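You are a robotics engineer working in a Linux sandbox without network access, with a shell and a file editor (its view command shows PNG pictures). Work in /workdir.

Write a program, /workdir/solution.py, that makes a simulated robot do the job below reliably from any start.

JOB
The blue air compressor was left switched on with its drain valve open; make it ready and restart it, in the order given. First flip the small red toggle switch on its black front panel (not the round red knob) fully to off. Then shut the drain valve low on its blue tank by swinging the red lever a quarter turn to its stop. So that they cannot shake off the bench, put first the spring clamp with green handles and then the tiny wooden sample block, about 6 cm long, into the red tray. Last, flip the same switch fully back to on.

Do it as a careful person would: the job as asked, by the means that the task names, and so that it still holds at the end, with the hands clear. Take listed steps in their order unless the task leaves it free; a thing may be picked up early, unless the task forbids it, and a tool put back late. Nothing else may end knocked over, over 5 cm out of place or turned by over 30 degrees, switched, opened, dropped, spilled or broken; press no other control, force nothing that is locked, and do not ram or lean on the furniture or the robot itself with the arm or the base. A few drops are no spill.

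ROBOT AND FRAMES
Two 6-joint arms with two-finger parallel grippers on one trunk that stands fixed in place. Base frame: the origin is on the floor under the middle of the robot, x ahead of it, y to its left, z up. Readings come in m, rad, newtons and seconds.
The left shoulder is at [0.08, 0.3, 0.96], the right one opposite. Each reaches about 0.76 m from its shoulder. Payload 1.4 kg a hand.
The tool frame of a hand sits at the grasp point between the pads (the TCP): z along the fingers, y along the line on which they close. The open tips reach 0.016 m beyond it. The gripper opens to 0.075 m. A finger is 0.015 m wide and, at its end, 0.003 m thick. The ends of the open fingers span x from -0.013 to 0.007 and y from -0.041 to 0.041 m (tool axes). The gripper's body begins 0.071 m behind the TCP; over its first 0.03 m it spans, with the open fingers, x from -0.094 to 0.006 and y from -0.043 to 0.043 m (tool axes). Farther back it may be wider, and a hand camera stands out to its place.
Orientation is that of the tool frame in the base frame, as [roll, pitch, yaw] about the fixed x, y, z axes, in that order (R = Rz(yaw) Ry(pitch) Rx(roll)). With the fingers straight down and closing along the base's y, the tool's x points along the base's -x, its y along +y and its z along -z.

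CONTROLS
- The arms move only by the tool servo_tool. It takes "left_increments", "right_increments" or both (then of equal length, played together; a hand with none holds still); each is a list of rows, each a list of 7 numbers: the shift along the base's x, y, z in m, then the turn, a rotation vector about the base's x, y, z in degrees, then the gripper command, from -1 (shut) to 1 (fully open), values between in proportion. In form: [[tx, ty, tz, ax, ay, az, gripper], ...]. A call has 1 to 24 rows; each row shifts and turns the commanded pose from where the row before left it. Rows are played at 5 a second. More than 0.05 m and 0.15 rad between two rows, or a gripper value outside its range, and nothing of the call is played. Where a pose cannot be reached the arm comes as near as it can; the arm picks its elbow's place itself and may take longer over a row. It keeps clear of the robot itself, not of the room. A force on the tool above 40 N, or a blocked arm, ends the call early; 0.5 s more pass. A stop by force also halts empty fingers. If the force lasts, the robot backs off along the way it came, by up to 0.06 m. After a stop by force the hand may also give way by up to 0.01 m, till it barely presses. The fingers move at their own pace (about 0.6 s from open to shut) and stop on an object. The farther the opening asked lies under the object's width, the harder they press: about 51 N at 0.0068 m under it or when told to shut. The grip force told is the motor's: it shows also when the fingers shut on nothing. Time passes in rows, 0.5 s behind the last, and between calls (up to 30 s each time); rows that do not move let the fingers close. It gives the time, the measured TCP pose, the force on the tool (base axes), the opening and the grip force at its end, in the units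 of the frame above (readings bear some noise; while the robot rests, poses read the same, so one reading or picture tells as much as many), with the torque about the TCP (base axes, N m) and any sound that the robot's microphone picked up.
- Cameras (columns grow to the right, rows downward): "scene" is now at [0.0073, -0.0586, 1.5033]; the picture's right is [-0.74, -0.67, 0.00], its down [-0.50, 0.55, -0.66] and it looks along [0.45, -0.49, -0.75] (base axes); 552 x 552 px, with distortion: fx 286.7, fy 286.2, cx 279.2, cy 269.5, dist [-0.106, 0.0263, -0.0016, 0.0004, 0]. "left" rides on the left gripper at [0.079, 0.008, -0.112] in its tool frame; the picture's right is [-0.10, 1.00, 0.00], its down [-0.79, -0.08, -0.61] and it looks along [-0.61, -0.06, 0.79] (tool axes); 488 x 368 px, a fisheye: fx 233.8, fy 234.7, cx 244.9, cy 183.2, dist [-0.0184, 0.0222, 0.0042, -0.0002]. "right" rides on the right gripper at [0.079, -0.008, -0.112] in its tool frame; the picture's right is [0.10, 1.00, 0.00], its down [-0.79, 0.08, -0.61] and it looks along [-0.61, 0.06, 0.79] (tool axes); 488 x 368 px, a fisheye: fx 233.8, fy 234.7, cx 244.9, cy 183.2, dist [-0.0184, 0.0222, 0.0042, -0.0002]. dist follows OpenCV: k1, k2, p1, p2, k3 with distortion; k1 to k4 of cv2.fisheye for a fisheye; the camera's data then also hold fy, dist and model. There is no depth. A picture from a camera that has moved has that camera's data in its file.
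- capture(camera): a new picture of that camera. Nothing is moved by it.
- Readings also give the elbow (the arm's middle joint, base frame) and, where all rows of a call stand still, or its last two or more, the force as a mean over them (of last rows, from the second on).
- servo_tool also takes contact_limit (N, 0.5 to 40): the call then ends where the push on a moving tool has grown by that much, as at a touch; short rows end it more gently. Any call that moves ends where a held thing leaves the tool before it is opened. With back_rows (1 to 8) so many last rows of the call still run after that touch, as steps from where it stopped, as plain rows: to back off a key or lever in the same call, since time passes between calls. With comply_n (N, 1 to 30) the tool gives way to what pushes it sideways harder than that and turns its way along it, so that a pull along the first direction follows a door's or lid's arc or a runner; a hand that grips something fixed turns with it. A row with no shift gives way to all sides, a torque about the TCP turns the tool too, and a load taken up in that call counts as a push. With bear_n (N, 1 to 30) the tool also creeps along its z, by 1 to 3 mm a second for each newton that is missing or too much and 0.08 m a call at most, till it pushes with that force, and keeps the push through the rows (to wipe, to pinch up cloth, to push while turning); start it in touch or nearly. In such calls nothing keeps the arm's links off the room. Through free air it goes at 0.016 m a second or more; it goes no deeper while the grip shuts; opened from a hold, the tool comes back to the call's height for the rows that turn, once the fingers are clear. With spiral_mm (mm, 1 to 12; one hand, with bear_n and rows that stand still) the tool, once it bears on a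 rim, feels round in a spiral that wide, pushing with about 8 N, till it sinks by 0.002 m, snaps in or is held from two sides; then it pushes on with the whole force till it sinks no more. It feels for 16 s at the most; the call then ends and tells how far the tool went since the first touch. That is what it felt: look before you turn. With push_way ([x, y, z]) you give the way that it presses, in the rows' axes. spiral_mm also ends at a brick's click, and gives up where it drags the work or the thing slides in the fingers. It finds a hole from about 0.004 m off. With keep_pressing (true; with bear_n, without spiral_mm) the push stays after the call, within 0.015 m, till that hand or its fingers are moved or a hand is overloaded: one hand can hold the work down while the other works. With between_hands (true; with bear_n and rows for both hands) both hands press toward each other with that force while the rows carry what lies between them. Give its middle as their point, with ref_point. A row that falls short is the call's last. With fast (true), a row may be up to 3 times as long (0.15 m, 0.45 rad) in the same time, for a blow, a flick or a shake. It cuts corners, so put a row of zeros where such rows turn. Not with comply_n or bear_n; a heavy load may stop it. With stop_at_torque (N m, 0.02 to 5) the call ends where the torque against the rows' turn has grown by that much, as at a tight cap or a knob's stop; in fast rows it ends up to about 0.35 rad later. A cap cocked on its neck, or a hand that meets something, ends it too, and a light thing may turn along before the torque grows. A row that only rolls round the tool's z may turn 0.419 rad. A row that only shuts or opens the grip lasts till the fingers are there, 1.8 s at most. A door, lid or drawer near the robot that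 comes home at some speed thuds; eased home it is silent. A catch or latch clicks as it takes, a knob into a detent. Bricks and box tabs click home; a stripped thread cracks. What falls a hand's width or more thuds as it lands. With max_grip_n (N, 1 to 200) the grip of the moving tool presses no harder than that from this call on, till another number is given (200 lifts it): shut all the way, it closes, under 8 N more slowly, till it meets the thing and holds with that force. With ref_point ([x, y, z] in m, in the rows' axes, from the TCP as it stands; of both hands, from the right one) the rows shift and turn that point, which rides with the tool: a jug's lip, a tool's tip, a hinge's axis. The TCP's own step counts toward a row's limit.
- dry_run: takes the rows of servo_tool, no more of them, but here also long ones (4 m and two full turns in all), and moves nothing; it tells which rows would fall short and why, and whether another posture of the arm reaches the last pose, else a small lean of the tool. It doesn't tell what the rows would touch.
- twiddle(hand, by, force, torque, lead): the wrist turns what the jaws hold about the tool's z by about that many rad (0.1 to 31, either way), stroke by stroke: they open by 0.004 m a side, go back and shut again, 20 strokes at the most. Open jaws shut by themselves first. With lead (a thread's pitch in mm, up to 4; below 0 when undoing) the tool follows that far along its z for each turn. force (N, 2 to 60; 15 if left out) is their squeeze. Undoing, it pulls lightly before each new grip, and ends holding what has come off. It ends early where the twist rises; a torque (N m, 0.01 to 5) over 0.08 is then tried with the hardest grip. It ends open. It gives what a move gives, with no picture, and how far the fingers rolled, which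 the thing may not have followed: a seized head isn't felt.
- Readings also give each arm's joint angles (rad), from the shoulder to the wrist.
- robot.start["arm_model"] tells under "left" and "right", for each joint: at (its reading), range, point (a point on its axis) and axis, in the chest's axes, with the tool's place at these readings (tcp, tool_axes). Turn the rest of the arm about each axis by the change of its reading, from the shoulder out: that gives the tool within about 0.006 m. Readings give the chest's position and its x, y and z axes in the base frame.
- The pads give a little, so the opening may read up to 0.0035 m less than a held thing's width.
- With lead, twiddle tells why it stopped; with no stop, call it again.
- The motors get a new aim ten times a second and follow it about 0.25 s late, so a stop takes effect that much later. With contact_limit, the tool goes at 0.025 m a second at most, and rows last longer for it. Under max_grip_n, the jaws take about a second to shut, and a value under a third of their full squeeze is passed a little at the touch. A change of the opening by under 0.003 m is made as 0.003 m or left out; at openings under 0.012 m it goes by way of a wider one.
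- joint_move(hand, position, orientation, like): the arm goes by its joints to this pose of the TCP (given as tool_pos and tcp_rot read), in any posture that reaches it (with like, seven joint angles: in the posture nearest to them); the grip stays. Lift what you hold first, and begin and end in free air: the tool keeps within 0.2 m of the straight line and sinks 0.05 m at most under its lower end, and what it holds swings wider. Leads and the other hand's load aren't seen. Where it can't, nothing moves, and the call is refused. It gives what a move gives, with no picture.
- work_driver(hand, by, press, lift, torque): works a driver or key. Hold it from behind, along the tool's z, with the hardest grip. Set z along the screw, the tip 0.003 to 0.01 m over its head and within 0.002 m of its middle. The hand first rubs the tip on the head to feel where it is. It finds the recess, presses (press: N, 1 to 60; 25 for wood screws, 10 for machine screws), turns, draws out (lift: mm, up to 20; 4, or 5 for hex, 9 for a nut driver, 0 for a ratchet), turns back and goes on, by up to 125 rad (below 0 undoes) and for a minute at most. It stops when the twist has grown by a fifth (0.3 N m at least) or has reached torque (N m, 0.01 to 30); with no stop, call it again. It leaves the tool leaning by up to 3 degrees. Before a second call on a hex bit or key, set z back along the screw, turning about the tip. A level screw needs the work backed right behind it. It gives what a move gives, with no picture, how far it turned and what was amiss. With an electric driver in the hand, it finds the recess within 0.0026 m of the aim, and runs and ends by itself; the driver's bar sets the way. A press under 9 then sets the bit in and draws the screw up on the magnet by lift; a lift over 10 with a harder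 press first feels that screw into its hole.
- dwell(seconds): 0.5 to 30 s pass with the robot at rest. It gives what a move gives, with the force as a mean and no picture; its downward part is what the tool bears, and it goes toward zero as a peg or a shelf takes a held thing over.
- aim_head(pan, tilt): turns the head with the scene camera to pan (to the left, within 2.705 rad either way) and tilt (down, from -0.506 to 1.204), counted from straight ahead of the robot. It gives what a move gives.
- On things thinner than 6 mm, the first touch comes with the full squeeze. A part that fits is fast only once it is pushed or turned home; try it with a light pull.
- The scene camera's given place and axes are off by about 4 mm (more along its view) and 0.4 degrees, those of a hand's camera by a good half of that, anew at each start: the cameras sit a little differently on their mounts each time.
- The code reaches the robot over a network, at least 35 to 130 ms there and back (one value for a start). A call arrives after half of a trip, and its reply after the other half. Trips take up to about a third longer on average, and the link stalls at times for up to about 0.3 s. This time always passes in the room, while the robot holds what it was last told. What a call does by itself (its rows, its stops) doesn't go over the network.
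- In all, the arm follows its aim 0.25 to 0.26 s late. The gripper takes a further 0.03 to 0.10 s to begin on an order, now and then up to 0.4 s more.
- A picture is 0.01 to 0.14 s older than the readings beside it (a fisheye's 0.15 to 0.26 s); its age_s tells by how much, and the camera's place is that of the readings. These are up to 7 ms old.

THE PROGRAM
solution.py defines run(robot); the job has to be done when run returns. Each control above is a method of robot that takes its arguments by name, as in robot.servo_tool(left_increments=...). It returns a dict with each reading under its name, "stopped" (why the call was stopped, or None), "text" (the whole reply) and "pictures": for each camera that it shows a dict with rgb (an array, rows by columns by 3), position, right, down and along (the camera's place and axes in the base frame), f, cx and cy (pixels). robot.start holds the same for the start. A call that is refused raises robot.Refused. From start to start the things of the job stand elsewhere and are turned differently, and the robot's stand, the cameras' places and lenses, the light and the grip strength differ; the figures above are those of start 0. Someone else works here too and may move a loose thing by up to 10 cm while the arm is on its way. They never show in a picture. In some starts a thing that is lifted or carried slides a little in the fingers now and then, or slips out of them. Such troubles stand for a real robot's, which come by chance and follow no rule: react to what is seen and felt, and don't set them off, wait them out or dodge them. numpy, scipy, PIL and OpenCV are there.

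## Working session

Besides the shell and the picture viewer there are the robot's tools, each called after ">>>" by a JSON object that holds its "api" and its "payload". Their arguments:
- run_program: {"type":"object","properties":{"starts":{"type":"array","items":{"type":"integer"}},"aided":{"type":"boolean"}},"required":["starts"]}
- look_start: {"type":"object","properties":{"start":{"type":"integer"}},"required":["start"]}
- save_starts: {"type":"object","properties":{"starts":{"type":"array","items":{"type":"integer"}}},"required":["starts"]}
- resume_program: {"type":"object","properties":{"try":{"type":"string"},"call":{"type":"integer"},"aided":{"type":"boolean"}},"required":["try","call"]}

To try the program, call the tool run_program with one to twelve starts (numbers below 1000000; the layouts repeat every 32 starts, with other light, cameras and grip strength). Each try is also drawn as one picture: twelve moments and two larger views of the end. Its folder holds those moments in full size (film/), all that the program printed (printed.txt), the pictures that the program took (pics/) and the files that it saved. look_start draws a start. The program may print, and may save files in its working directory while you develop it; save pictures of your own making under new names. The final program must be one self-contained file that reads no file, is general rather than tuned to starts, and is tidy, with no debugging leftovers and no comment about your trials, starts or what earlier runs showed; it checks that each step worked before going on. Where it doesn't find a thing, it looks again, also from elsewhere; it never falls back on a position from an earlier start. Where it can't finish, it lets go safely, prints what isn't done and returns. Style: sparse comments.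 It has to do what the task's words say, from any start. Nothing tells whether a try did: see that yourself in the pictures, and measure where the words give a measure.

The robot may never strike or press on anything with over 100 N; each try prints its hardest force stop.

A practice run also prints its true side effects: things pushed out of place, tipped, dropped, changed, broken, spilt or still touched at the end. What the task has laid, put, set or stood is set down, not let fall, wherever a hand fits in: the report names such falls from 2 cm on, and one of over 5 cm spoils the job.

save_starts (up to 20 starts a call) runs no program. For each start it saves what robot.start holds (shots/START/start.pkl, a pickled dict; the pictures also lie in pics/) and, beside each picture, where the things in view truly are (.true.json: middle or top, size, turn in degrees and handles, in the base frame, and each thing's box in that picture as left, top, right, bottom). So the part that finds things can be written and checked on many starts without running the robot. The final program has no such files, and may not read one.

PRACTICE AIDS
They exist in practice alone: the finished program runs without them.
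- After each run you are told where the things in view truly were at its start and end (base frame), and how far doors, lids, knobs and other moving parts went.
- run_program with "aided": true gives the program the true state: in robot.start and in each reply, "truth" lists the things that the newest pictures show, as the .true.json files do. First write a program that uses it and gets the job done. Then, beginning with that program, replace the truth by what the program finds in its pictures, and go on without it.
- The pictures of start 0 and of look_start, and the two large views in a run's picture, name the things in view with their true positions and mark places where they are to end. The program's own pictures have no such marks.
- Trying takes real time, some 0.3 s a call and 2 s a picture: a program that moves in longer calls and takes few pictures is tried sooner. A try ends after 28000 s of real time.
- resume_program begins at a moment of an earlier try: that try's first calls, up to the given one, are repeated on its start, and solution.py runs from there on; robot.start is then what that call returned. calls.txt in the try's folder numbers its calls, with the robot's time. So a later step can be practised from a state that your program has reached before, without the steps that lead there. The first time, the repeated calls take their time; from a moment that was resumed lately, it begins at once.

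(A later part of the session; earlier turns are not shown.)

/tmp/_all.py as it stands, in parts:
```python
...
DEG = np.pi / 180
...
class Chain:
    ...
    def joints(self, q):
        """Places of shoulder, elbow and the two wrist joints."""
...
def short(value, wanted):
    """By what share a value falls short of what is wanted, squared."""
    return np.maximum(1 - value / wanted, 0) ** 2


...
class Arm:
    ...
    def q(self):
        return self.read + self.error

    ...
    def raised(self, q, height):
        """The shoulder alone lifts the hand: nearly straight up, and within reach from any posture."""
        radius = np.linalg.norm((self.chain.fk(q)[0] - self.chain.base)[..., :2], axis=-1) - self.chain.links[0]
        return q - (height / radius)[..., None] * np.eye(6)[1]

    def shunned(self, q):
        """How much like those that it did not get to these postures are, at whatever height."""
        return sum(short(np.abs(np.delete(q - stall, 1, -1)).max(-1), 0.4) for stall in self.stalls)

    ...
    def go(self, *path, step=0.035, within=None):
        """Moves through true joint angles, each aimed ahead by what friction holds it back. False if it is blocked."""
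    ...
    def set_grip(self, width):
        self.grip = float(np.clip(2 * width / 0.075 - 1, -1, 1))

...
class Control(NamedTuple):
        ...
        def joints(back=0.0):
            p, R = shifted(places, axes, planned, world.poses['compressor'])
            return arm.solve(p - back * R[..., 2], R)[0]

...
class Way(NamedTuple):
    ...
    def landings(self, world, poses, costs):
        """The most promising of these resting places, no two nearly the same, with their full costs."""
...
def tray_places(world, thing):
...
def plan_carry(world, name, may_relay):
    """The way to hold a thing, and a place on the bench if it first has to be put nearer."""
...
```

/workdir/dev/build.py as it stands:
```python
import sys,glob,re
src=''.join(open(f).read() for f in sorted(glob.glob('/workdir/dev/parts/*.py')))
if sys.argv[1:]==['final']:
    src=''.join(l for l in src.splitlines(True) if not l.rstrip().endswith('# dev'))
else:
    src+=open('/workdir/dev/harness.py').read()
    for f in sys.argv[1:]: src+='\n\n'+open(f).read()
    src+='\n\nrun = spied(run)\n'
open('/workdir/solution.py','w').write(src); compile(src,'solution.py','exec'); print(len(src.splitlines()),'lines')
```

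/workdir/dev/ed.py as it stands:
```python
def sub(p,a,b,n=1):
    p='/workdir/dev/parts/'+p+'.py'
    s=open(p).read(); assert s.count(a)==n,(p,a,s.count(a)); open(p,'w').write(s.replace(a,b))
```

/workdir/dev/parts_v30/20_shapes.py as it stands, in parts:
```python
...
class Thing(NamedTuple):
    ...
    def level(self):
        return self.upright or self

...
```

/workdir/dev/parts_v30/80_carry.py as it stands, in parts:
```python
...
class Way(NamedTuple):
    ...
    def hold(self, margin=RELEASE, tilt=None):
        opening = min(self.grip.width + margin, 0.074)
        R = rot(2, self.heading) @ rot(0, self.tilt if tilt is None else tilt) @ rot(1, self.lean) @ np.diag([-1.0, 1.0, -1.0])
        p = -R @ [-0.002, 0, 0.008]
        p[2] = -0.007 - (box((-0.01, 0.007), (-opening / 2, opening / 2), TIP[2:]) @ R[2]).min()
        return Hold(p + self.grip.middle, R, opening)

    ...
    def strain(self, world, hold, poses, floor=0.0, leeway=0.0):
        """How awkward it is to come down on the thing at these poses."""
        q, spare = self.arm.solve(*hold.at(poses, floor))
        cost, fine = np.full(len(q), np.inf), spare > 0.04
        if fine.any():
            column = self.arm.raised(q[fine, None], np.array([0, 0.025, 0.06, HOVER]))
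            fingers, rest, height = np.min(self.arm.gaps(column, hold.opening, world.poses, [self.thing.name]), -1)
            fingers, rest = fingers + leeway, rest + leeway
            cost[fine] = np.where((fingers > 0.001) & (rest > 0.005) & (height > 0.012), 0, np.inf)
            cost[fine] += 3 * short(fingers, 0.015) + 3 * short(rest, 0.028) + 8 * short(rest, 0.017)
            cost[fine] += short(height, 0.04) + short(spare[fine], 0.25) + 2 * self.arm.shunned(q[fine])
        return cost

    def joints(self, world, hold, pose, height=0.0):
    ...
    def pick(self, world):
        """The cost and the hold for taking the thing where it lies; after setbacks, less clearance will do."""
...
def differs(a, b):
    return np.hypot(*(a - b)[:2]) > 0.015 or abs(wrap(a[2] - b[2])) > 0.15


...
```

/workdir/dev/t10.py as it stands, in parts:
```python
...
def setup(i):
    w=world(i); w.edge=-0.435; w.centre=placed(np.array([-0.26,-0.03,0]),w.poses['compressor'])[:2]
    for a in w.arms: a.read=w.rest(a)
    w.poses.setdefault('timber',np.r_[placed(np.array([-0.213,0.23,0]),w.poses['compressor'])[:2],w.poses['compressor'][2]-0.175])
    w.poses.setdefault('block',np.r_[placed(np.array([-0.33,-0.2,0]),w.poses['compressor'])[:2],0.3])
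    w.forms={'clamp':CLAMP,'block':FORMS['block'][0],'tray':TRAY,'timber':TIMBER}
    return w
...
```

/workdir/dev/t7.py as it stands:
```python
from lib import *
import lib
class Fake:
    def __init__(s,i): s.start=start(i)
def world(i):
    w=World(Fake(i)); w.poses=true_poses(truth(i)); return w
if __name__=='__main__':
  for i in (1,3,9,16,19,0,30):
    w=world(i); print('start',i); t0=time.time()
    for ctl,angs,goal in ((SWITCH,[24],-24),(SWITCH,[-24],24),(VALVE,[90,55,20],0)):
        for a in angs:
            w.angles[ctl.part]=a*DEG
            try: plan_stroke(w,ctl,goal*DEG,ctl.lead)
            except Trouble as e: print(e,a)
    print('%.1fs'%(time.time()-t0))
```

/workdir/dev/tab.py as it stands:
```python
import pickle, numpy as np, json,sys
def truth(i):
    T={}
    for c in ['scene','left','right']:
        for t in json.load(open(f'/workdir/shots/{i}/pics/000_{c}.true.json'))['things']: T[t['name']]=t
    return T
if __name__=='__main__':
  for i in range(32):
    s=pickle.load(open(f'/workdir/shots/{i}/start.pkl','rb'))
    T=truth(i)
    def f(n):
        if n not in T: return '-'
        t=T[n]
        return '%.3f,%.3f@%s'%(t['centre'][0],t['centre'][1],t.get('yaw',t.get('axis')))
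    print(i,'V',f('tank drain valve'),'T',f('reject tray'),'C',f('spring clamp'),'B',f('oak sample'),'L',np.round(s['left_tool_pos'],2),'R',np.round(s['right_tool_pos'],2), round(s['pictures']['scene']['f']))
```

```bash
cd /workdir && cat dev/parts/60_world.py dev/parts/90_run.py; cat dev/t10.py
```

```text
class World:
    """What is known of the bench: poses (x, y, yaw) of its things and the angles of switch and lever."""

    def __init__(self, robot):
        self.robot, self.arms = robot, [Arm(self, robot, side) for side in ('left', 'right')]
        self.poses, self.forms, self.angles = {}, {}, np.array([SWITCH_THROW, np.pi / 2])
        self.seen_from = {}  # each arm finds the compressor a few millimetres elsewhere
        self.hunch = False  # the block's place rests on a poor sight of it
        self.refuted = []  # places where the head camera saw a thing and the hand camera did not
        self.failed = {name: [] for name in FORMS}  # poses at which a thing did not come to lie flat
        self.mended = dict.fromkeys(FORMS, 0)  # how often a thing in the tray was to be taken up again
        self.handled, self.laid, self.setbacks = set(), set(), 0
        self.edge, self.timber_score = -1.0, 0.66
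        self.eye = self.without_arms(View(robot.start['pictures']['scene']))
        self.centre = self.eye.onto_level(self.eye.p + self.eye.R[:, 2], BENCH)

    def rest(self, arm):
        """A posture high up and off to the side of the work."""
        dx, dy = self.centre - arm.chain.base[:2]
        return np.array([np.clip(np.arctan2(dy, dx) + arm.sign * 70 * DEG, -1.6, 1.6), -0.5, 1.75, 0.55, 0, 0])

    def wake(self):
        for arm in self.arms:
            p, R = arm.pose()
            lifted = arm.solve(p + np.linspace(0, max(BENCH + 0.1 - p[2], 0), 3)[1:, None] * UP, R)[0]
            arm.go(*lifted, arm.raised(lifted[-1], 0.12), np.r_[arm.q[0], self.rest(arm)[1:]], self.rest(arm))

    def employ(self, arm):
        """Parks all arms but this one."""
        for other in self.arms:
            if other is not arm and np.abs(other.q - self.rest(other)).max() > 0.25:
                other.travel(self.rest(other), self.poses)

    def overview(self, spot):
        """A picture of the head camera, aimed at a spot on the bench."""
        self.robot.aim_head(pan=float(np.arctan2(spot[1], spot[0])),
                            tilt=float(min(np.arctan2(self.eye.p[2] - BENCH, np.hypot(*spot)), 1.2)))
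        self.robot.dwell(seconds=0.5)
        return self.without_arms(View(self.robot.capture(camera='scene')['pictures']['scene']))

    def without_arms(self, view):
        for arm in self.arms:
            view = arm.hidden_in(view)
        return view

    def survey(self):
        """Finds compressor and tray with the head camera, and the timber that stands in the way."""
        first, self.seen_from = self.centre, {}
        for turn in (0.0, 0.3, -0.3, 0.7, -0.7, 1.2, -1.2):
            self.centre = rot(2, turn)[:2, :2] @ first
            self.employ(None)
            pose = find_compressor(self.overview(self.centre), compressor_shape(*self.angles))
            if pose is None:
                continue
            self.poses['compressor'], self.centre = pose, placed(np.array([-0.26, -0.03, 0]), pose)[:2]
            self.employ(None)
            view = self.overview(rot(2, turn / 2)[:2, :2] @ self.centre)
            if self.get_bearings(view):
                self.mind_timber(self.eye)
                for name in FORMS:
                    self.spot(view, self.looks_of(name), 0.62)
                return
        raise Trouble('compressor and tray were not found')

    def get_bearings(self, view):
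        """Places compressor, bench edge, tray and timber by a picture of the head camera. False if it shows no tray."""
        shape, old = compressor_shape(*self.angles), self.poses['compressor']
        self.shift_to(refine(lambda x: (view, at_pose(shape, x)), old, old, (0.02, 0.02, 0.05)))
        self.edge = bench_edge(view, self.poses['compressor'])
        if not self.spot(view, [TRAY], 0.6):
            return False
        self.mind_timber(view)
        return True

    def shift_to(self, compressor):
        """The things keep their places to the compressor when a camera sees that a little elsewhere."""
        shift = (compressor - self.poses['compressor']) * [1, 1, 0]
        self.poses = {name: pose + shift for name, pose in self.poses.items()} | {'compressor': compressor}

    def mind_timber(self, view):
        if self.timber_score < 0.8:
            self.timber_score = self.spot(view, [TIMBER], self.timber_score) or self.timber_score

    def looks_of(self, name):
        return FORMS[name] if name in self.handled else FORMS[name][:1]

    def keep(self, thing, pose, score=1.0):
        if thing.name == 'block':
            self.hunch = score < 0.8
        if thing is TRAY and 'tray' in self.poses:
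            for name in FORMS.keys() & self.poses:
                if self.in_tray(self.poses[name]):
                    self.poses[name] = self.poses[name] + [*(pose - self.poses['tray'])[:2], 0]
        self.forms[thing.name], self.poses[thing.name] = thing, pose
        if thing.name == 'clamp' and 'block' in self.poses and distance(np.r_[self.poses['block'][:2], BENCH], {'clamp': pose}) <= 0:
            del self.poses['block']

    def others(self, *names):
        """The parts of the things on the bench but these."""
        shapes = {key: thing.shape for key, thing in self.forms.items() if key not in names}
        shapes['compressor'] = [(None, HOUSING), (None, TANK)]
        return [placed(corners, self.poses[key]) for key in shapes.keys() & self.poses for _, corners in shapes[key]]

    def in_tray(self, places, slack=0.0):
        x, y, yaw = self.poses['tray']
        return (np.abs((places[..., :2] - [x, y]) @ rot(2, yaw)[:2, :2]) - slack < TRAY_FLOOR_HALF).all(-1)

    def from_edge(self, places):
        x, y, yaw = self.poses['compressor']
        return (places[..., :2] - [x, y]) @ [np.cos(yaw), np.sin(yaw)] - self.edge

    def floor(self, pose):
        return TRAY_FLOOR * self.in_tray(pose)

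    def edges(self, thing, pose):
        """The parts of a thing that it is fitted by, raised if it lies in the tray."""
        lift = self.floor(pose) * UP if thing.grips else 0.0
        return [(channel, corners + lift) for channel, corners in thing.shape[:thing.known_by]]

    def propped(self, thing, pose):
        """Whether a pose is clearly tipped, and such that the thing could rest in it against another."""
        corners = placed(thing.corners(), pose)
        points = np.linspace(corners[:, None], corners[None], 5).reshape(-1, 3)
        low, high = corners[:, 2].min() - BENCH, corners[:, 2].max() - BENCH
        return (-0.012 < low < TRAY_TOP + 0.012 and high > 0.035 and abs(thing.tip[1]) < 70 * DEG and
                distance(points, self.poses, [thing.name]).min() < 0.015)

    def belief(self, view, thing, pose):
        """The rating of a thing at a pose, without what stands in front of it; 0 where it cannot be."""
        if self.from_edge(pose) < 0:
            return 0.0
        if not thing.grips:
            return rating(view, thing, pose)
        ends = placed(np.vstack([np.vstack([c, c.mean(0)]) for _, c in self.edges(thing, pose)]), pose)
        if thing.tip and not self.propped(thing, pose):
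            return 0.0
        sight = (view.p - ends) / np.linalg.norm(view.p - ends, axis=1, keepdims=True)
        rays = ends + np.arange(0, 0.12, 0.004)[:, None, None] * sight
        screens = [placed(piece, self.poses[name]) for name in self.forms.keys() & self.poses.keys() - {thing.name, 'block'}
                   for ranges, outside in box_distances(rays, name, self.poses[name]) if outside.min() < 0
                   for piece in pieces(*ranges)]
        return rating(view.without(screens + self.others(thing.name, 'tray', 'timber', 'block'), 0), thing, pose, self.floor(pose))

    def spot(self, view, forms, least, not_at=()):
        """Looks for a thing all over the work place. Its rating, or 0 if it is not found."""
        name, found = forms[0].name, [(0.0, 0.0, None, None)]
        beyond = [] if view.fisheye else [placed(box((self.edge - 0.02, self.edge - 0.3), (y, y + 0.1), (0,)),
                                                 self.poses['compressor']) for y in np.arange(-0.5, 0.5, 0.1)]
        areas = [(view.without(beyond + (self.others(name) if name != 'tray' else []), 1), self.centre, 0.36)]
        if forms[0].grips:
            areas.append((view.without(self.others(name, 'tray'), 0), self.poses['tray'][:2], 0.12))
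        for rank, thing in enumerate(forms):
            for part, centre, reach in areas:
                for pose in candidates(part, thing, centre, reach, 0.12):
                    pose = fitted(part, self.edges(thing, pose), pose)
                    if all(np.hypot(*(pose - p)[:2]) > 0.03 for p in not_at):
                        score = self.belief(part, thing, pose)
                        far = max(np.hypot(*(pose[:2] - self.centre)) - 0.25, 0)
                        found.append((score - far - 0.1 * (rank > 0) if score > least else 0.0, score, thing, pose))
            if max(entry[0] for entry in found) > 0.7:
                break
        merit, score, thing, pose = max(found, key=lambda entry: entry[0])
        trace('spot', name, np.round(sorted((f[0] for f in found), reverse=True)[:4], 2), versus(name, pose))  # dev
        if merit > 0:
            self.keep(thing, pose, score)
            snap(view, [at_pose(thing.shape, pose)], name)  # dev
        return score if merit > 0 else 0.0

    def landmarks(self, arm, views, with_tray):
        """The known things that a hand's picture shows, and the arm's error as measured by them."""
        compressor = at_pose(compressor_shape(*self.angles), self.poses['compressor'])[2:]
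        for marks in [at_pose(TRAY.shape, self.poses['tray']) + compressor] * with_tray + [compressor]:
            if match(views(arm.error), marks)[1].sum() > 0.35:
                error = arm.measured(views, marks)
                clear, sight = match(views(error), marks)
                sure = clear @ sight > 1.2 if marks is compressor else clear[0] > 0.75 and sight[0] > 0.3
                if sure and np.abs((error - arm.error) / arm.DOUBT).max() < 3:
                    return marks, error
        return [], arm.error

    def look_down(self, arm, forms, near, reach=0.13):
        """Looks for a thing with the hand camera, and measures the arm's error by it and by its neighbours."""
        views, name = arm.look(), forms[0].name
        marks, error = self.landmarks(arm, views, name != 'tray')
        searched = views(error).without(self.others(name, 'tray', 'clamp', 'block'), 2)

        def fit(thing, pose, doubt=(0.006, 0.006, 0.06), reach=22 if name == 'tray' else 10, marks=marks, error=error):
            guess, doubt = np.r_[error, pose, thing.tip], np.r_[arm.DOUBT, doubt, (0.3, 0.3, 0.02)[:len(thing.tip)]]
            x = refine(lambda x: (views(x[:6]), at_pose(self.edges(thing.tipped(x[9:]), pose), x[6:9]) + marks),
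                       guess, guess, doubt, [r for r in (45, 30, 22, 15, 10, 7, 5, 3, 2) if r <= reach])
            thing, x = thing.tipped(x[9:]), x[:9]
            expected = np.hypot(*(x[6:8] - near[:2])) < 0.025 and abs(wrap(x[8] - near[2], thing.period)) < 0.2
            score = self.belief(views(x[:6]), thing, x[6:]) + 0.15 * expected
            fits.append((score - 0.1 * (thing is not forms[0]) - 0.05 * (not marks), score, thing, x))

        def best():
            return max(fits, key=lambda entry: entry[0])[1:]

        fits, known = [], self.forms.get(name, forms[0])
        fit(known, near)
        if name == 'tray' and best()[0] < 0.9:
            fit(TRAY, near, marks=[], error=arm.measured(views, at_pose(TRAY.shape, near)))
        if name == 'clamp' and best()[0] < 1:
            fit(known, near, reach=45)
            fit(known, near, reach=22, marks=[], error=arm.error)
        for thing in forms:
            if best()[0] < (1.0 if thing.tip else 0.85):
                for pose in candidates(searched, thing, near[:2], reach, 0.045):
                    fit(thing, pose, (0.05, 0.05, 0.5))
        score, thing, x = best()
        if score < (0.8 if name == 'block' and (self.hunch or np.hypot(*(x[6:8] - near[:2])) > 0.025) else 0.62):
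            trace('look', name, 'NOT SEEN %.2f' % score); snap(views(error), [marks] * bool(marks), 'miss')  # dev
            return False
        x[8] = near[2] + wrap(x[8] - near[2], thing.period)
        trace('look', name, arm.side, '%.2f' % score, np.round(np.array(thing.tip) * [57, 57, 1000][:len(thing.tip)]), 'EDGE' * (thing is CLAMP_ON_EDGE), 'marks %d' % len(marks), np.round(x[:6] * 1000), 'dp', np.round((arm.chain.fk(arm.read + x[:6])[0] - arm.chain.fk(arm.read)[0]) * 1000), 'change', np.round((x[6:] - near) * [1000, 1000, 57]), versus(name, x[6:]))  # dev
        snap(views(x[:6]), [at_pose(self.edges(thing, x[6:]), x[6:]) + marks], name)  # dev
        arm.error = x[:6]
        self.keep(thing, x[6:])
        self.mind_timber(views(arm.error))
        return True

    def look_over(self, name, near):
        """Looks for a thing from above a place, with the hand that gets there best."""
        (cost, q), arm = min(((arm.lookout(near[:2], self.poses), arm) for arm in self.arms), key=lambda o: o[0][0])
        trace('lookout', arm.side, '%.2f' % cost, np.round(q, 2))  # dev
        if cost > 4:
            return False
        self.employ(arm)
        arm.travel(q, self.poses)
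        return self.look_down(arm, self.looks_of(name), near, 0.17)

    def confirm(self, name):
        """Looks from above for a thing whose place is in doubt, and strikes that place off if it is not there."""
        if not self.look_over(name, self.poses[name]):
            self.refuted.append(self.poses.pop(name))
        return name in self.poses

    def look_at_panel(self, arm):
        """Measures the arm's error against the compressor, and reads switch and lever."""
        views, guess = arm.look(), np.r_[0.8 * arm.error, self.poses['compressor'], self.angles]
        doubt = np.r_[arm.DOUBT, 0.006, 0.006, 0.02, 0.4, 0.4]

        def model(x):
            return views(x[:6]), at_pose(compressor_shape(*x[9:]), x[6:9])

        def fit(marks):
            x = refine(model, np.r_[arm.measured(views, marks), guess[6:]], guess, doubt, (12, 8, 6, 4))
            for part, control in enumerate((SWITCH, VALVE)):
                trials = [np.r_[x[:9 + part], angle, x[10 + part:]] for angle in np.linspace(*control.ends, 13)]
                x = max(trials, key=lambda trial: redness(*model(trial), part))
            x = refine(model, x, np.r_[guess[:9], x[9:]], doubt, (5, 4, 3, 2))
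            return x, *match(*model(x))
        shape = model(guess)[1]
        for marks in (shape[2:], shape, shape[:5]):
            x, clear, sight = fit(marks)
            if clear.sum() > 3.3:
                break
        snap(model(x)[0], [model(x)[1]], 'panel')  # dev
        trace('panel', arm.side, np.round(x[:6] * 1000), 'dp', np.round((arm.chain.fk(arm.read + x[:6])[0] - arm.chain.fk(arm.read)[0]) * 1000), 'angles', np.round(x[9:] / DEG, 1), 'true', now('compressor switch'), now('tank drain valve'), np.round(clear, 1), np.round(sight[:2], 1))  # dev
        if clear.sum() <= 3.3:
            return np.zeros(2, bool)
        read = (clear[:2] > 0.55) & (sight[:2] > 0.4)
        arm.error, self.angles = x[:6], np.where(read, x[9:], self.angles)
        self.shift_to(x[6:9])
        self.seen_from[arm] = x[6:9]
        return read


def run(robot):
    world = World(robot)
    steps = [('switch off', set_control, SWITCH, -SWITCH_THROW), ('drain valve shut', set_control, VALVE, 0.0),
             ('clamp into the tray', put_in_tray, 'clamp'), ('block into the tray', put_in_tray, 'clamp', 'block'),
             ('switch on', set_control, SWITCH, SWITCH_THROW)]
    world.wake()
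    for _ in range(4):
        try:
            let_go(world)
            world.survey()
            while steps:
                label, action, *arguments = steps[0]
                action(world, *arguments)
                print('Done:', label)
                steps.pop(0)
            break
        except (Trouble, robot.Refused, ValueError, LookupError) as trouble:
            trace('TROUBLE', __import__('traceback').format_exc())  # dev
            print('Trouble:', trouble)
    try:
        let_go(world)
        world.employ(None)
    except (Trouble, robot.Refused) as trouble:
        print('Trouble:', trouble)
    if steps:
        print('Not done:', ', '.join(step[0] for step in steps))
from lib import *
from t7 import world
import lib
def setup(i):
    w=world(i); w.edge=-0.435; w.centre=placed(np.array([-0.26,-0.03,0]),w.poses['compressor'])[:2]
    for a in w.arms: a.read=w.rest(a)
    w.poses.setdefault('timber',np.r_[placed(np.array([-0.213,0.23,0]),w.poses['compressor'])[:2],w.poses['compressor'][2]-0.175])
    w.poses.setdefault('block',np.r_[placed(np.array([-0.33,-0.2,0]),w.poses['compressor'])[:2],0.3])
    w.forms={'clamp':CLAMP,'block':FORMS['block'][0],'tray':TRAY,'timber':TIMBER}
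    return w
if __name__=='__main__':
  import lib; lib.VERB=len(sys.argv)>2; ims=[]
  for i in eval(sys.argv[1]):
    w=setup(i); t0=time.time(); out=''
    im=np.full((250,250,3),255,np.uint8); c=w.centre
    def px(P): return (np.stack([125-(P[:,1]-c[1]+0.05)*400,125-(P[:,0]-c[0])*400],-1)).astype(np.int32)
    def dr(sh,pose,col):
        for _,C in at_pose(sh,pose): cv2.polylines(im,[cv2.convexHull(px(C))],True,col)
    for n in w.forms: dr(w.forms[n].shape,w.poses[n],(0,0,255) if n=='tray' else (150,150,150))
    for n in ('clamp','block'):
      for k in range(3):
        try: way,relay=plan_carry(w,n,k<1)
        except Trouble as e: out+=str(e); break
        out+=' | %s %s pick %.1f lean %.0f/%.0f w%.0f'%(n[0],way.arm.side[0],way.pick(w)[0],way.lean/DEG,way.tilt/DEG,way.grip.width*1000)
        if relay is None:
            ps,cs=way.landings(w,*tray_places(w,way.thing)); w.poses[n]=p=ps[cs.argmin()]
            g=footprints(w,way.thing,[p[:2]],15*DEG); j=np.abs(wrap(g[0][:,2]-p[2])).argmin()
            q=way.arm.solve(*way.hold().at(p))[0]; gp=np.min(way.arm.gaps(way.arm.raised(q[None],np.array([0,.025,.06,.1])),way.hold().opening,w.poses,[n]),-1)
            out+=' gap %.0f f %.0f r %.0f'%(g[1][j]*1000,gp[0]*1000,gp[1]*1000)
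        else: w.poses[n]=relay; out+=' RELAY'
        dr(way.thing.shape,w.poses[n],(0,150,0) if relay is None else (255,0,0))
        if relay is None: break
    out+=' look %.2f'%min(a.lookout(w.poses['tray'][:2],w.poses)[0] for a in w.arms)
    print(i,out,'%.1fs'%(time.time()-t0)); cv2.putText(im,str(i),(3,14),0,0.5,(0,0,0)); ims.append(im)
  tile(ims,8,'/tmp/m%d.png'%i)
```

```bash
cd /workdir/dev && cat > e15.py <<'EOF'
from ed import sub
sub('80_carry', """    limit, near, misses = way.pick(world)[0] + 1.5 + world.setbacks, False, 0
    for _ in range(7):
        (cost, hold), form, before = way.pick(world), world.forms[name], world.poses[name]
        if cost > limit or form.level() is not way.thing:
            return False
        arm.set_grip(hold.opening)
""", """    cost, hold = way.pick(world)
    limit, near, misses = cost + 1.5 + world.setbacks, False, 0
    for _ in range(7):
        before = world.poses[name]
        arm.set_grip(hold.opening)
""")
sub('80_carry', """        misses, same = misses + (not seen), not differs(before, world.poses[name])
        if near and same and (seen or misses > 1):
            break
        near = seen and same
    else:
        return False
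    (cost, hold), form = way.pick(world), world.forms[name]
    if cost > limit or form.level() is not way.thing:
        return False
""", """        (cost, hold), form = way.pick(world), world.forms[name]
        misses, same = misses + (not seen), not differs(before, world.poses[name])
        suits = cost <= limit and form.level() is way.thing
        if near and same and suits and (seen or misses > 1):
            break
        if near:  # the fingers may already be around the thing: they keep their opening till they are clear
            arm.go(arm.raised(arm.q, 0.06), step=0.02)
        if not suits:
            return False
        near = seen and same
    else:
        return False
""")
EOF
python e15.py && sed -n '/^def take/,/^def descend/p' parts/80_carry.py; grep -n "def level" -A6 parts/20_shapes.py
```

```text
def take(world, way):
    """Comes down on a thing, looking at it from two heights, and lifts it. False if it has to be planned anew."""
    arm, name = way.arm, way.thing.name
    world.employ(arm)
    cost, hold = way.pick(world)
    limit, near, misses = cost + 1.5 + world.setbacks, False, 0
    for _ in range(7):
        before = world.poses[name]
        arm.set_grip(hold.opening)
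        if near:
            arm.travel(way.joints(world, hold, before, 0.04), world.poses, within=0.004)
        else:
            arm.travel(arm.vantage(way.joints(world, hold, before), at_pose(form.shape, before), world.poses), world.poses)
        seen = world.look_down(arm, world.looks_of(name), before)
        if not seen and not near:
            world.confirm(name)
            return False
        (cost, hold), form = way.pick(world), world.forms[name]
        misses, same = misses + (not seen), not differs(before, world.poses[name])
        suits = cost <= limit and form.level() is way.thing
        if near and same and suits and (seen or misses > 1):
            break
        if near:  # the fingers may already be around the thing: they keep their opening till they are clear
            arm.go(arm.raised(arm.q, 0.06), step=0.02)
        if not suits:
            return False
        near = seen and same
    else:
        return False
    pose = world.poses.pop(name)
    world.handled.add(name)
    world.laid.discard(name)
    arm.set_grip(hold.opening)
    above, spare = arm.solve(*hold.at(pose, world.floor(pose) + 0.025))
    arm.go(above if spare > 0.06 else way.joints(world, hold, pose, 0.025), within=0.002)
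    if descend(arm, way.joints(world, hold, pose), 0.012):
        arm.go(way.joints(world, hold, pose), step=0.012, within=0.002)
        arm.play([arm.read])
        arm.open_to(0.0, max_grip_n=200)
    trace('gripped', name, 'tilt %.0f' % (np.arcsin(hold.R[2, 1]) / DEG), arm.width, np.round((arm.pose()[0] - hold.at(pose)[0]) * 1000), arm.force)  # dev
    if not way.holding():
        arm.open_to(hold.opening)
        arm.go(arm.raised(arm.q, HOVER))
        raise Trouble('the fingers missed the %s' % name)
    arm.load, arm.origin = [(corners - hold.p) @ hold.R for _, corners in form.shape], arm.q
    arm.go(arm.raised(arm.q, HOVER), step=0.02)
    trace('lifted', name, arm.width)  # dev
    if not way.holding():
        raise Trouble('the %s slipped' % name)
    return True


def descend(arm, q, slack):
74:    def level(self):
75-        return self.upright or self
76-
77-    def tipped(self, tip):
78-        if not len(tip):
79-            return self
80-        shape = [(channel, corners @ tipping(tip).T + tip[2] * UP) for channel, corners in self.level().shape]
```

```bash
cd /workdir/dev && sed -n 1,60p parts/70_controls.py | head -5; sed -n '/^FORMS/,+6p' parts/20_shapes.py; grep -n "CLAMP" parts/20_shapes.py
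```

```text
# The arms are too soft to push switch or lever over, but they twist well: each is pinched and turned about its axis.

class Control(NamedTuple):
FORMS = {'clamp': [CLAMP, CLAMP_ON_EDGE, leaning(25, 0), leaning(-25, 0), leaning(0, 40), leaning(0, -40),
                   CLAMP.tipped((0, 0, TRAY_TOP))],
         'block': [block(0.059, 0.0295, 0.0175), block(0.059, 0.0175, 0.0295), block(0.0295, 0.0175, 0.059)]}

TIP = np.array([0.0, 0.0, 0.016])


99:CLAMP = Thing('clamp', [('dark', HEAD), ('green', HANDLE), ('green', HANDLE * [1, -1, 1])], 3, 2 * np.pi, 0.004,
102:CLAMP_ON_EDGE = CLAMP._replace(
103:    shape=[(channel, corners - [0.002, -0.01, 0]) for channel, corners in CLAMP.tipped((9.8 * DEG, np.pi / 2, 0.028)).shape],
118:    return CLAMP.tipped((slope * DEG, roll * DEG, -CLAMP.tipped((slope * DEG, roll * DEG, 0)).corners()[:, 2].min()))
122:FORMS = {'clamp': [CLAMP, CLAMP_ON_EDGE, leaning(25, 0), leaning(-25, 0), leaning(0, 40), leaning(0, -40),
123:                   CLAMP.tipped((0, 0, TRAY_TOP))],
```

```bash
cd /workdir/dev && cat > e16.py <<'EOF'
from ed import sub
sub('80_carry', """        before = world.poses[name]
        arm.set_grip(hold.opening)
""", """        form, before = world.forms[name], world.poses[name]
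        arm.set_grip(hold.opening)
""")
sub('80_carry', """        (cost, hold), form = way.pick(world), world.forms[name]
        misses, same = misses + (not seen), not differs(before, world.poses[name])
        suits = cost <= limit and form.level() is way.thing
""", """        cost, hold = way.pick(world)
        misses, same = misses + (not seen), not differs(before, world.poses[name])
        suits = cost <= limit and world.forms[name].level() is way.thing
""")
sub('80_carry', """    pose = world.poses.pop(name)
    world.handled.add(name)
""", """    form, pose = world.forms[name], world.poses.pop(name)
    world.handled.add(name)
""")
EOF
python e16.py && cat > t70.py <<'EOF'
from lib import *
from t10 import setup
import lib
for i in eval(sys.argv[1]):
    w=setup(i); out=''
    for n in ('clamp','block'):
      for k in range(3):
        try: way,relay=plan_carry(w,n,k<1)
        except Trouble as e: out+=str(e); break
        c,h=way.pick(w); e=way.joints(w,h,w.poses[n])[2]
        out+=' | %s %s pick %.1f lean %3.0f/%3.0f w%.0f elb %.2f'%(n[0],way.arm.side[0],c,way.lean/DEG,way.tilt/DEG,way.grip.width*1000,e)
        if relay is None:
            ps,cs=way.landings(w,*tray_places(w,way.thing)); w.poses[n]=p=ps[cs.argmin()]
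            out+=' lay %.1f elb %.2f'%(cs.min(),way.joints(w,way.hold(),p)[2])
            break
        w.poses[n]=relay; out+=' RELAY'
    print(i,out,flush=True)
EOF
cd /workdir && python dev/build.py && cd dev && (python t70.py "range(0,16)" > /tmp/a0.txt & python t70.py "range(16,32)" > /tmp/a1.txt; wait; cat /tmp/a0.txt /tmp/a1.txt)
```

```text
1772 lines
carry clamp right cost 1.32 pick 0.27 lay 1.05 (best 0.49) lean 8 tilt 0 width 0.041  
carry block right cost 0.45 pick 0.22 lay 0.23 (best 0.01) lean -8 tilt 0 width 0.029  
0  | c r pick 0.3 lean   8/  0 w41 elb 1.51 lay 1.0 elb 0.81 | b r pick 0.2 lean  -8/  0 w30 elb 1.70 lay 0.2 elb 1.01
carry clamp left cost 2.68 pick 1.18 lay 1.50 (best 1.44) lean -32 tilt 11 width 0.041  
carry block left cost 1.43 pick 0.71 lay 0.73 (best 0.73) lean -16 tilt 0 width 0.059  
1  | c l pick 1.2 lean -32/ 11 w41 elb 1.58 lay 1.5 elb 0.42 | b l pick 0.7 lean -16/  0 w59 elb 1.47 lay 0.7 elb 0.41
carry clamp right cost 4.80 pick 1.87 lay 2.93 (best 1.74) lean -32 tilt -11 width 0.041  
carry block right cost 2.90 pick 1.63 lay 1.28 (best 1.25) lean -16 tilt 0 width 0.059  
2  | c r pick 1.9 lean -32/-11 w41 elb 0.42 lay 2.9 elb 0.75 | b r pick 1.6 lean -16/  0 w59 elb 0.95 lay 1.3 elb 0.83
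carry clamp right cost 2.80 pick 1.95 lay 0.85 (best 0.71) lean -40 tilt -11 width 0.041  
carry block right cost 0.74 pick 0.73 lay 0.01 (best 0.01) lean -8 tilt 0 width 0.059  
3  | c r pick 2.0 lean -40/-11 w41 elb 0.59 lay 0.8 elb 0.78 | b r pick 0.7 lean  -8/  0 w59 elb 0.76 lay 0.0 elb 0.62
carry clamp right cost 4.82 pick 1.92 lay 2.91 (best 1.46) lean -40 tilt -11 width 0.041  
carry block right cost 1.27 pick 1.26 lay 0.01 (best 0.01) lean -16 tilt 0 width 0.059  
4  | c r pick 1.9 lean -40/-11 w41 elb 0.60 lay 2.9 elb 0.57 | b r pick 1.3 lean -16/  0 w59 elb 0.99 lay 0.0 elb 0.50
carry clamp left cost 5.20 pick 2.22 lay 2.99 (best 2.99) lean -32 tilt 0 width 0.009  
carry block left cost 3.92 pick 1.47 lay 7.21 (best 0.28) lean -32 tilt 0 width 0.029  RELAY
carry block right cost 1.08 pick 0.38 lay 0.71 (best 0.28) lean -24 tilt 0 width 0.029  
5  | c l pick 2.2 lean -32/  0 w9 elb 2.17 lay 3.0 elb 0.71 | b l pick 1.5 lean -32/  0 w30 elb 0.61 RELAY | b r pick 0.4 lean -24/  0 w30 elb 1.02 lay 0.7 elb 0.66
carry clamp left cost 4.40 pick 1.88 lay 2.53 (best 2.51) lean -24 tilt 0 width 0.009  
carry block left cost 3.54 pick 1.50 lay inf (best 0.02) lean 0 tilt 0 width 0.029  RELAY
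carry block right cost 0.67 pick 0.65 lay 0.02 (best 0.02) lean -8 tilt 0 width 0.059  
6  | c l pick 1.9 lean -24/  0 w9 elb 1.49 lay 2.5 elb 0.52 | b l pick 1.5 lean   0/  0 w30 elb 0.97 RELAY | b r pick 0.7 lean  -8/  0 w59 elb 1.15 lay 0.0 elb 0.76
carry clamp left cost 3.69 pick 0.95 lay 2.74 (best 0.88) lean -24 tilt 11 width 0.041  
carry block left cost 1.03 pick 0.71 lay 0.32 (best 0.18) lean -16 tilt 0 width 0.059  
7  | c l pick 1.0 lean -24/ 11 w41 elb 1.55 lay 2.7 elb 0.31 | b l pick 0.7 lean -16/  0 w59 elb 1.25 lay 0.3 elb 0.49
carry clamp left cost 3.60 pick 0.27 lay inf (best 0.67) lean -8 tilt 0 width 0.041  RELAY
carry clamp right cost 1.53 pick 0.85 lay 0.67 (best 0.67) lean -16 tilt -11 width 0.041  
carry block right cost 0.67 pick 0.65 lay 0.02 (best 0.02) lean -8 tilt 0 width 0.059  
8  | c l pick 0.3 lean  -8/  0 w41 elb 0.59 RELAY | c r pick 0.9 lean -16/-11 w41 elb 0.72 lay 0.7 elb 0.58 | b r pick 0.7 lean  -8/  0 w59 elb 1.23 lay 0.0 elb 0.63
carry clamp right cost 2.31 pick 0.95 lay 1.36 (best 0.55) lean -24 tilt -11 width 0.041  
carry block right cost 0.66 pick 0.65 lay 0.01 (best 0.01) lean -8 tilt 0 width 0.059  
9  | c r pick 1.0 lean -24/-11 w41 elb 0.70 lay 1.4 elb 0.64 | b r pick 0.7 lean  -8/  0 w59 elb 1.59 lay 0.0 elb 0.72
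carry clamp right cost 2.94 pick 0.22 lay 2.73 (best 1.76) lean -8 tilt 0 width 0.041  
carry block right cost 3.17 pick 1.15 lay inf (best 0.01) lean -32 tilt 0 width 0.029  RELAY
carry block right cost 0.66 pick 0.63 lay 0.03 (best 0.01) lean 0 tilt 0 width 0.059  
10  | c r pick 0.2 lean  -8/  0 w41 elb 0.80 lay 2.7 elb 0.67 | b r pick 1.1 lean -32/  0 w30 elb 2.00 RELAY | b r pick 0.6 lean   0/  0 w59 elb 0.99 lay 0.0 elb 0.84
carry clamp left cost 3.50 pick 2.20 lay 1.29 (best 1.29) lean -32 tilt 0 width 0.009  
carry block right cost 1.09 pick 0.81 lay 0.28 (best 0.28) lean -24 tilt 0 width 0.059  
11  | c l pick 2.2 lean -32/  0 w9 elb 1.48 lay 1.3 elb 0.71 | b r pick 0.8 lean -24/  0 w59 elb 0.77 lay 0.3 elb 0.56
carry clamp left cost 2.82 pick 0.93 lay 1.89 (best 1.89) lean -24 tilt -11 width 0.041  
carry block left cost 1.11 pick 0.52 lay 0.58 (best 0.26) lean -24 tilt 0 width 0.029  
12  | c l pick 0.9 lean -24/-11 w41 elb 1.89 lay 1.9 elb 0.46 | b l pick 0.5 lean -24/  0 w30 elb 1.41 lay 0.6 elb 0.41
carry clamp right cost 4.33 pick 1.78 lay 2.56 (best 2.56) lean -16 tilt 0 width 0.009  
carry block right cost 3.32 pick 2.98 lay 0.34 (best 0.00) lean -24 tilt 0 width 0.029  
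13  | c r pick 1.8 lean -16/  0 w9 elb 0.72 lay 2.6 elb 0.60 | b r pick 3.0 lean -24/  0 w30 elb 1.67 lay 0.3 elb 0.48
carry clamp right cost 3.80 pick 2.03 lay 1.77 (best 0.72) lean -24 tilt 0 width 0.009  
carry block right cost 0.55 pick 0.28 lay 0.28 (best 0.10) lean -16 tilt 0 width 0.029  
14  | c r pick 2.0 lean -24/  0 w9 elb 0.40 lay 1.8 elb 0.52 | b r pick 0.3 lean -16/  0 w30 elb 0.86 lay 0.3 elb 0.86
carry clamp right cost 2.20 pick 1.52 lay 0.68 (best 0.68) lean -32 tilt -11 width 0.041  
carry block right cost 0.68 pick 0.66 lay 0.02 (best 0.02) lean -8 tilt 0 width 0.059  
15  | c r pick 1.5 lean -32/-11 w41 elb 0.36 lay 0.7 elb 0.74 | b r pick 0.7 lean  -8/  0 w59 elb 1.13 lay 0.0 elb 0.64
carry clamp right cost 1.41 pick 0.30 lay 1.11 (best 1.01) lean -16 tilt 0 width 0.041  
carry block right cost 0.90 pick 0.87 lay 0.03 (best 0.01) lean -8 tilt 0 width 0.059  
16  | c r pick 0.3 lean -16/  0 w41 elb 0.46 lay 1.1 elb 1.29 | b r pick 0.9 lean  -8/  0 w59 elb 1.81 lay 0.0 elb 0.90
carry clamp left cost 2.97 pick 0.38 lay 2.59 (best 1.83) lean -24 tilt 0 width 0.041  
carry block left cost 2.79 pick 0.72 lay 3.96 (best 0.05) lean -32 tilt 0 width 0.029  RELAY
carry block left cost 0.70 pick 0.65 lay 0.05 (best 0.05) lean -8 tilt 0 width 0.059  
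17  | c l pick 0.4 lean -24/  0 w41 elb 1.90 lay 2.6 elb 0.52 | b l pick 0.7 lean -32/  0 w30 elb 1.84 RELAY | b l pick 0.7 lean  -8/  0 w59 elb 1.61 lay 0.0 elb 0.87
carry clamp right cost 2.69 pick 1.88 lay 0.82 (best 0.74) lean -24 tilt 0 width 0.009  
carry block right cost 0.61 pick 0.36 lay 0.25 (best 0.00) lean -16 tilt 0 width 0.029  
18  | c r pick 1.9 lean -24/  0 w9 elb 0.74 lay 0.8 elb 1.09 | b r pick 0.4 lean -16/  0 w30 elb 1.38 lay 0.2 elb 0.53
carry clamp right cost 2.75 pick 1.88 lay 0.88 (best 0.38) lean -24 tilt 0 width 0.009  
carry block right cost 0.63 pick 0.22 lay 0.41 (best 0.01) lean -8 tilt 0 width 0.029  
19  | c r pick 1.9 lean -24/  0 w9 elb 0.67 lay 0.9 elb 1.21 | b r pick 0.2 lean  -8/  0 w30 elb 1.65 lay 0.4 elb 0.63
carry clamp left cost 4.13 pick 1.88 lay 2.25 (best 1.97) lean -24 tilt 0 width 0.009  
carry block right cost 1.65 pick 0.88 lay 0.77 (best 0.49) lean -24 tilt 0 width 0.029  
20  | c l pick 1.9 lean -24/  0 w9 elb 1.90 lay 2.3 elb 0.54 | b r pick 0.9 lean -24/  0 w30 elb 1.02 lay 0.8 elb 0.50
carry clamp left cost 3.36 pick 0.22 lay inf (best 0.48) lean -8 tilt 0 width 0.041  RELAY
carry clamp right cost 1.34 pick 0.28 lay 1.06 (best 0.48) lean -16 tilt 0 width 0.041  
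carry block right cost 1.21 pick 1.17 lay 0.05 (best 0.02) lean -8 tilt 0 width 0.059  
21  | c l pick 0.2 lean  -8/  0 w41 elb 0.89 RELAY | c r pick 0.3 lean -16/  0 w41 elb 0.93 lay 1.1 elb 0.63 | b r pick 1.2 lean  -8/  0 w59 elb 1.59 lay 0.0 elb 1.06
carry clamp right cost 4.28 pick 2.31 lay 1.97 (best 1.66) lean -32 tilt 0 width 0.009  
carry block right cost 1.42 pick 0.32 lay 1.10 (best 0.07) lean -16 tilt 0 width 0.029  
22  | c r pick 2.3 lean -32/  0 w9 elb 0.43 lay 2.0 elb 0.94 | b r pick 0.3 lean -16/  0 w30 elb 0.59 lay 1.1 elb 0.42
carry clamp right cost 2.86 pick 1.53 lay 1.33 (best 0.55) lean -24 tilt -11 width 0.041  
carry block right cost 0.65 pick 0.22 lay 0.43 (best 0.01) lean -8 tilt 0 width 0.029  
23  | c r pick 1.5 lean -24/-11 w41 elb 0.50 lay 1.3 elb 0.31 | b r pick 0.2 lean  -8/  0 w30 elb 0.75 lay 0.4 elb 0.66
carry clamp right cost 2.31 pick 0.98 lay 1.33 (best 1.26) lean -24 tilt 11 width 0.041  
carry block right cost 1.15 pick 0.88 lay 0.28 (best 0.10) lean -16 tilt 0 width 0.029  
24  | c r pick 1.0 lean -24/ 11 w41 elb 0.45 lay 1.3 elb 0.67 | b r pick 0.9 lean -16/  0 w30 elb 1.28 lay 0.3 elb 0.92
carry clamp left cost 5.04 pick 0.28 lay inf (best 0.98) lean -16 tilt 0 width 0.041  RELAY
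carry clamp right cost 2.86 pick 1.88 lay 0.98 (best 0.98) lean -24 tilt 0 width 0.009  
carry block right cost 0.87 pick 0.71 lay 0.16 (best 0.07) lean -16 tilt 0 width 0.059  
25  | c l pick 0.3 lean -16/  0 w41 elb 0.76 RELAY | c r pick 1.9 lean -24/  0 w9 elb 0.49 lay 1.0 elb 0.69 | b r pick 0.7 lean -16/  0 w59 elb 1.07 lay 0.2 elb 0.52
carry clamp left cost 4.69 pick 0.22 lay inf (best 1.44) lean 0 tilt 0 width 0.041  RELAY
carry clamp left cost 2.67 pick 1.17 lay 1.50 (best 1.44) lean -32 tilt 11 width 0.041  
carry block left cost 1.43 pick 0.71 lay 0.73 (best 0.73) lean -16 tilt 0 width 0.059  
26  | c l pick 0.2 lean   0/  0 w41 elb 0.86 RELAY | c l pick 1.2 lean -32/ 11 w41 elb 1.59 lay 1.5 elb 0.42 | b l pick 0.7 lean -16/  0 w59 elb 0.91 lay 0.7 elb 0.41
carry clamp left cost 4.56 pick 0.69 lay inf (best 1.17) lean 24 tilt 0 width 0.041  RELAY
carry clamp right cost 2.03 pick 0.86 lay 1.17 (best 1.17) lean 0 tilt -11 width 0.041  
carry block right cost 1.06 pick 0.78 lay 0.28 (best 0.10) lean -16 tilt 0 width 0.029  
27  | c l pick 0.7 lean  24/  0 w41 elb 0.36 RELAY | c r pick 0.9 lean   0/-11 w41 elb 0.78 lay 1.2 elb 0.61 | b r pick 0.8 lean -16/  0 w30 elb 1.42 lay 0.3 elb 0.93
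carry clamp left cost 4.56 pick 0.38 lay inf (best 0.98) lean -24 tilt 0 width 0.041  RELAY
carry clamp right cost 2.38 pick 0.95 lay 1.43 (best 0.98) lean -24 tilt -11 width 0.041  
carry block right cost 0.79 pick 0.71 lay 0.08 (best 0.06) lean -16 tilt 0 width 0.059  
28  | c l pick 0.4 lean -24/  0 w41 elb 0.65 RELAY | c r pick 1.0 lean -24/-11 w41 elb 0.70 lay 1.4 elb 0.45 | b r pick 0.7 lean -16/  0 w59 elb 1.35 lay 0.1 elb 0.76
carry clamp left cost 5.25 pick 0.78 lay inf (best 1.44) lean 0 tilt 0 width 0.041  RELAY
carry clamp left cost 2.68 pick 1.18 lay 1.50 (best 1.44) lean -32 tilt 11 width 0.041  
carry block left cost 1.43 pick 0.71 lay 0.72 (best 0.72) lean -16 tilt 0 width 0.059  
29  | c l pick 0.8 lean   0/  0 w41 elb 0.67 RELAY | c l pick 1.2 lean -32/ 11 w41 elb 1.64 lay 1.5 elb 0.42 | b l pick 0.7 lean -16/  0 w59 elb 1.69 lay 0.7 elb 0.41
carry clamp left cost 4.59 pick 0.38 lay inf (best 1.29) lean -24 tilt 0 width 0.041  RELAY
carry clamp right cost 2.28 pick 0.95 lay 1.33 (best 1.29) lean -24 tilt 11 width 0.041  
carry block right cost 1.22 pick 0.88 lay 0.34 (best 0.10) lean -16 tilt 0 width 0.029  
30  | c l pick 0.4 lean -24/  0 w41 elb 0.69 RELAY | c r pick 1.0 lean -24/ 11 w41 elb 0.56 lay 1.3 elb 0.63 | b r pick 0.9 lean -16/  0 w30 elb 1.65 lay 0.3 elb 0.64
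carry clamp left cost 5.67 pick 0.54 lay inf (best 2.17) lean -24 tilt 0 width 0.041  RELAY
carry clamp right cost 3.32 pick 0.80 lay 2.53 (best 2.17) lean -8 tilt -11 width 0.041  
carry block left cost 3.44 pick 1.37 lay inf (best 0.05) lean -32 tilt 0 width 0.059  RELAY
carry block right cost 0.70 pick 0.65 lay 0.05 (best 0.05) lean -8 tilt 0 width 0.059  
31  | c l pick 0.5 lean -24/  0 w41 elb 0.40 RELAY | c r pick 0.8 lean  -8/-11 w41 elb 0.74 lay 2.5 elb 0.49 | b l pick 1.4 lean -32/  0 w59 elb 0.64 RELAY | b r pick 0.7 lean  -8/  0 w59 elb 1.30 lay 0.0 elb 0.64
```

```bash
cd /workdir/dev && cp -r parts parts_v31 && python - <<'EOF'
from ed import sub
sub('80_carry', """            cost[fine] += short(height, 0.04) + short(spare[fine], 0.25) + 2 * self.arm.shunned(q[fine])
""", """            cost[fine] += short(height, 0.04) + short(spare[fine], 0.25) + 2 * self.arm.shunned(q[fine])
            cost[fine] += 2 * short(q[fine, 2] - 0.25, 0.3)  # with a nearly straight elbow the hand's place is less sure
""")
EOF
cd /workdir && python dev/build.py && cd dev && (python t70.py "range(0,16)" > /tmp/b0.txt & python t70.py "range(16,32)" > /tmp/b1.txt; wait; diff <(cat /tmp/a0.txt /tmp/a1.txt | grep -v ^carry) <(cat /tmp/b0.txt /tmp/b1.txt | grep -v ^carry) | grep '^>' )
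```

```text
1773 lines
> 1  | c l pick 1.2 lean -32/ 11 w41 elb 1.58 lay 2.0 elb 0.42 | b l pick 0.7 lean -16/  0 w59 elb 1.47 lay 1.0 elb 0.41
> 2  | c r pick 2.3 lean -32/-11 w41 elb 0.42 lay 2.9 elb 0.67 | b r pick 1.6 lean -16/  0 w59 elb 0.95 lay 0.2 elb 0.83
> 6  | c l pick 1.9 lean -24/  0 w9 elb 1.49 lay 2.5 elb 0.57 | b l pick 1.5 lean   0/  0 w30 elb 0.97 RELAY | b r pick 0.7 lean  -8/  0 w59 elb 1.15 lay 0.0 elb 0.73
> 7  | c l pick 0.2 lean   0/  0 w41 elb 0.94 RELAY | c l pick 1.0 lean -24/ 11 w41 elb 1.62 lay 0.9 elb 0.52 | b l pick 0.7 lean -16/  0 w59 elb 1.25 lay 0.2 elb 0.67
> 10  | c r pick 0.2 lean  -8/  0 w41 elb 0.80 lay 2.7 elb 0.67 | b r pick 1.1 lean -32/  0 w30 elb 2.00 RELAY | b r pick 0.6 lean   0/  0 w59 elb 1.24 lay 0.0 elb 0.84
> 12  | c l pick 0.9 lean -24/-11 w41 elb 1.89 lay 2.0 elb 0.46 | b l pick 0.5 lean -24/  0 w30 elb 1.41 lay 0.9 elb 0.41
> 13  | c r pick 1.8 lean -16/  0 w9 elb 0.72 lay 2.6 elb 0.60 | b r pick 3.0 lean -24/  0 w30 elb 1.67 lay 0.4 elb 0.48
> 14  | c r pick 2.5 lean -24/  0 w9 elb 0.40 lay 1.9 elb 0.52 | b r pick 0.3 lean -16/  0 w30 elb 0.86 lay 0.3 elb 0.86
> 15  | c r pick 1.8 lean -32/-11 w41 elb 0.57 lay 0.7 elb 0.74 | b r pick 0.7 lean  -8/  0 w59 elb 1.13 lay 0.0 elb 0.64
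> 16  | c r pick 0.5 lean -16/  0 w41 elb 0.46 lay 1.1 elb 1.29 | b r pick 0.9 lean  -8/  0 w59 elb 1.81 lay 0.0 elb 0.90
> 22  | c r pick 2.6 lean -32/  0 w9 elb 0.43 lay 2.0 elb 0.94 | b r pick 1.3 lean -16/  0 w59 elb 0.74 lay 0.2 elb 0.53
> 23  | c r pick 1.6 lean -24/-11 w41 elb 0.50 lay 1.6 elb 0.64 | b r pick 0.7 lean  -8/  0 w59 elb 0.80 lay 0.0 elb 0.72
> 24  | c r pick 1.2 lean -24/ 11 w41 elb 0.45 lay 1.3 elb 0.67 | b r pick 0.9 lean -16/  0 w30 elb 1.28 lay 0.3 elb 0.92
> 25  | c l pick 0.3 lean -16/  0 w41 elb 0.76 RELAY | c r pick 1.0 lean -24/-11 w41 elb 0.55 lay 1.9 elb 0.55 | b r pick 0.7 lean -16/  0 w59 elb 1.07 lay 0.2 elb 0.83
> 26  | c l pick 2.2 lean -32/  0 w9 elb 1.96 lay 3.0 elb 0.71 | b l pick 1.1 lean -32/  0 w59 elb 1.37 lay 2.1 elb 0.36
> 27  | c l pick 1.0 lean -24/  0 w41 elb 0.49 RELAY | c r pick 0.8 lean   0/-11 w41 elb 0.83 lay 1.2 elb 0.61 | b r pick 0.8 lean -16/  0 w30 elb 1.42 lay 0.3 elb 0.93
> 28  | c l pick 0.4 lean -24/  0 w41 elb 0.65 RELAY | c r pick 1.0 lean -24/-11 w41 elb 0.70 lay 1.6 elb 0.45 | b r pick 0.7 lean -16/  0 w59 elb 1.35 lay 0.1 elb 0.76
> 29  | c l pick 0.8 lean   0/  0 w41 elb 0.67 RELAY | c l pick 1.2 lean -32/ 11 w41 elb 1.64 lay 2.0 elb 0.42 | b l pick 0.7 lean -16/  0 w59 elb 1.69 lay 1.0 elb 0.41
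> 31  | c l pick 0.7 lean -32/  0 w41 elb 0.84 RELAY | c r pick 0.8 lean  -8/-11 w41 elb 0.74 lay 2.6 elb 0.49 | b l pick 1.4 lean -32/  0 w59 elb 0.64 RELAY | b r pick 0.7 lean  -8/  0 w59 elb 1.30 lay 0.0 elb 0.64
```

```bash
cd /workdir/dev && rm -r parts && cp -r parts_v31 parts && cd .. && python dev/build.py; diff dev/parts_v30/80_carry.py dev/parts/80_carry.py
```

```text
1772 lines
178c178,179
<     limit, near, misses = way.pick(world)[0] + 1.5 + world.setbacks, False, 0
---
>     cost, hold = way.pick(world)
>     limit, near, misses = cost + 1.5 + world.setbacks, False, 0
180,182c181
<         (cost, hold), form, before = way.pick(world), world.forms[name], world.poses[name]
<         if cost > limit or form.level() is not way.thing:
<             return False
---
>         form, before = world.forms[name], world.poses[name]
191a191
>         cost, hold = way.pick(world)
193c193,194
<         if near and same and (seen or misses > 1):
---
>         suits = cost <= limit and world.forms[name].level() is way.thing
>         if near and same and suits and (seen or misses > 1):
194a196,199
>         if near:  # the fingers may already be around the thing: they keep their opening till they are clear
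>             arm.go(arm.raised(arm.q, 0.06), step=0.02)
>         if not suits:
>             return False
198,201c203
<     (cost, hold), form = way.pick(world), world.forms[name]
<     if cost > limit or form.level() is not way.thing:
<         return False
<     pose = world.poses.pop(name)
---
>     form, pose = world.forms[name], world.poses.pop(name)
```

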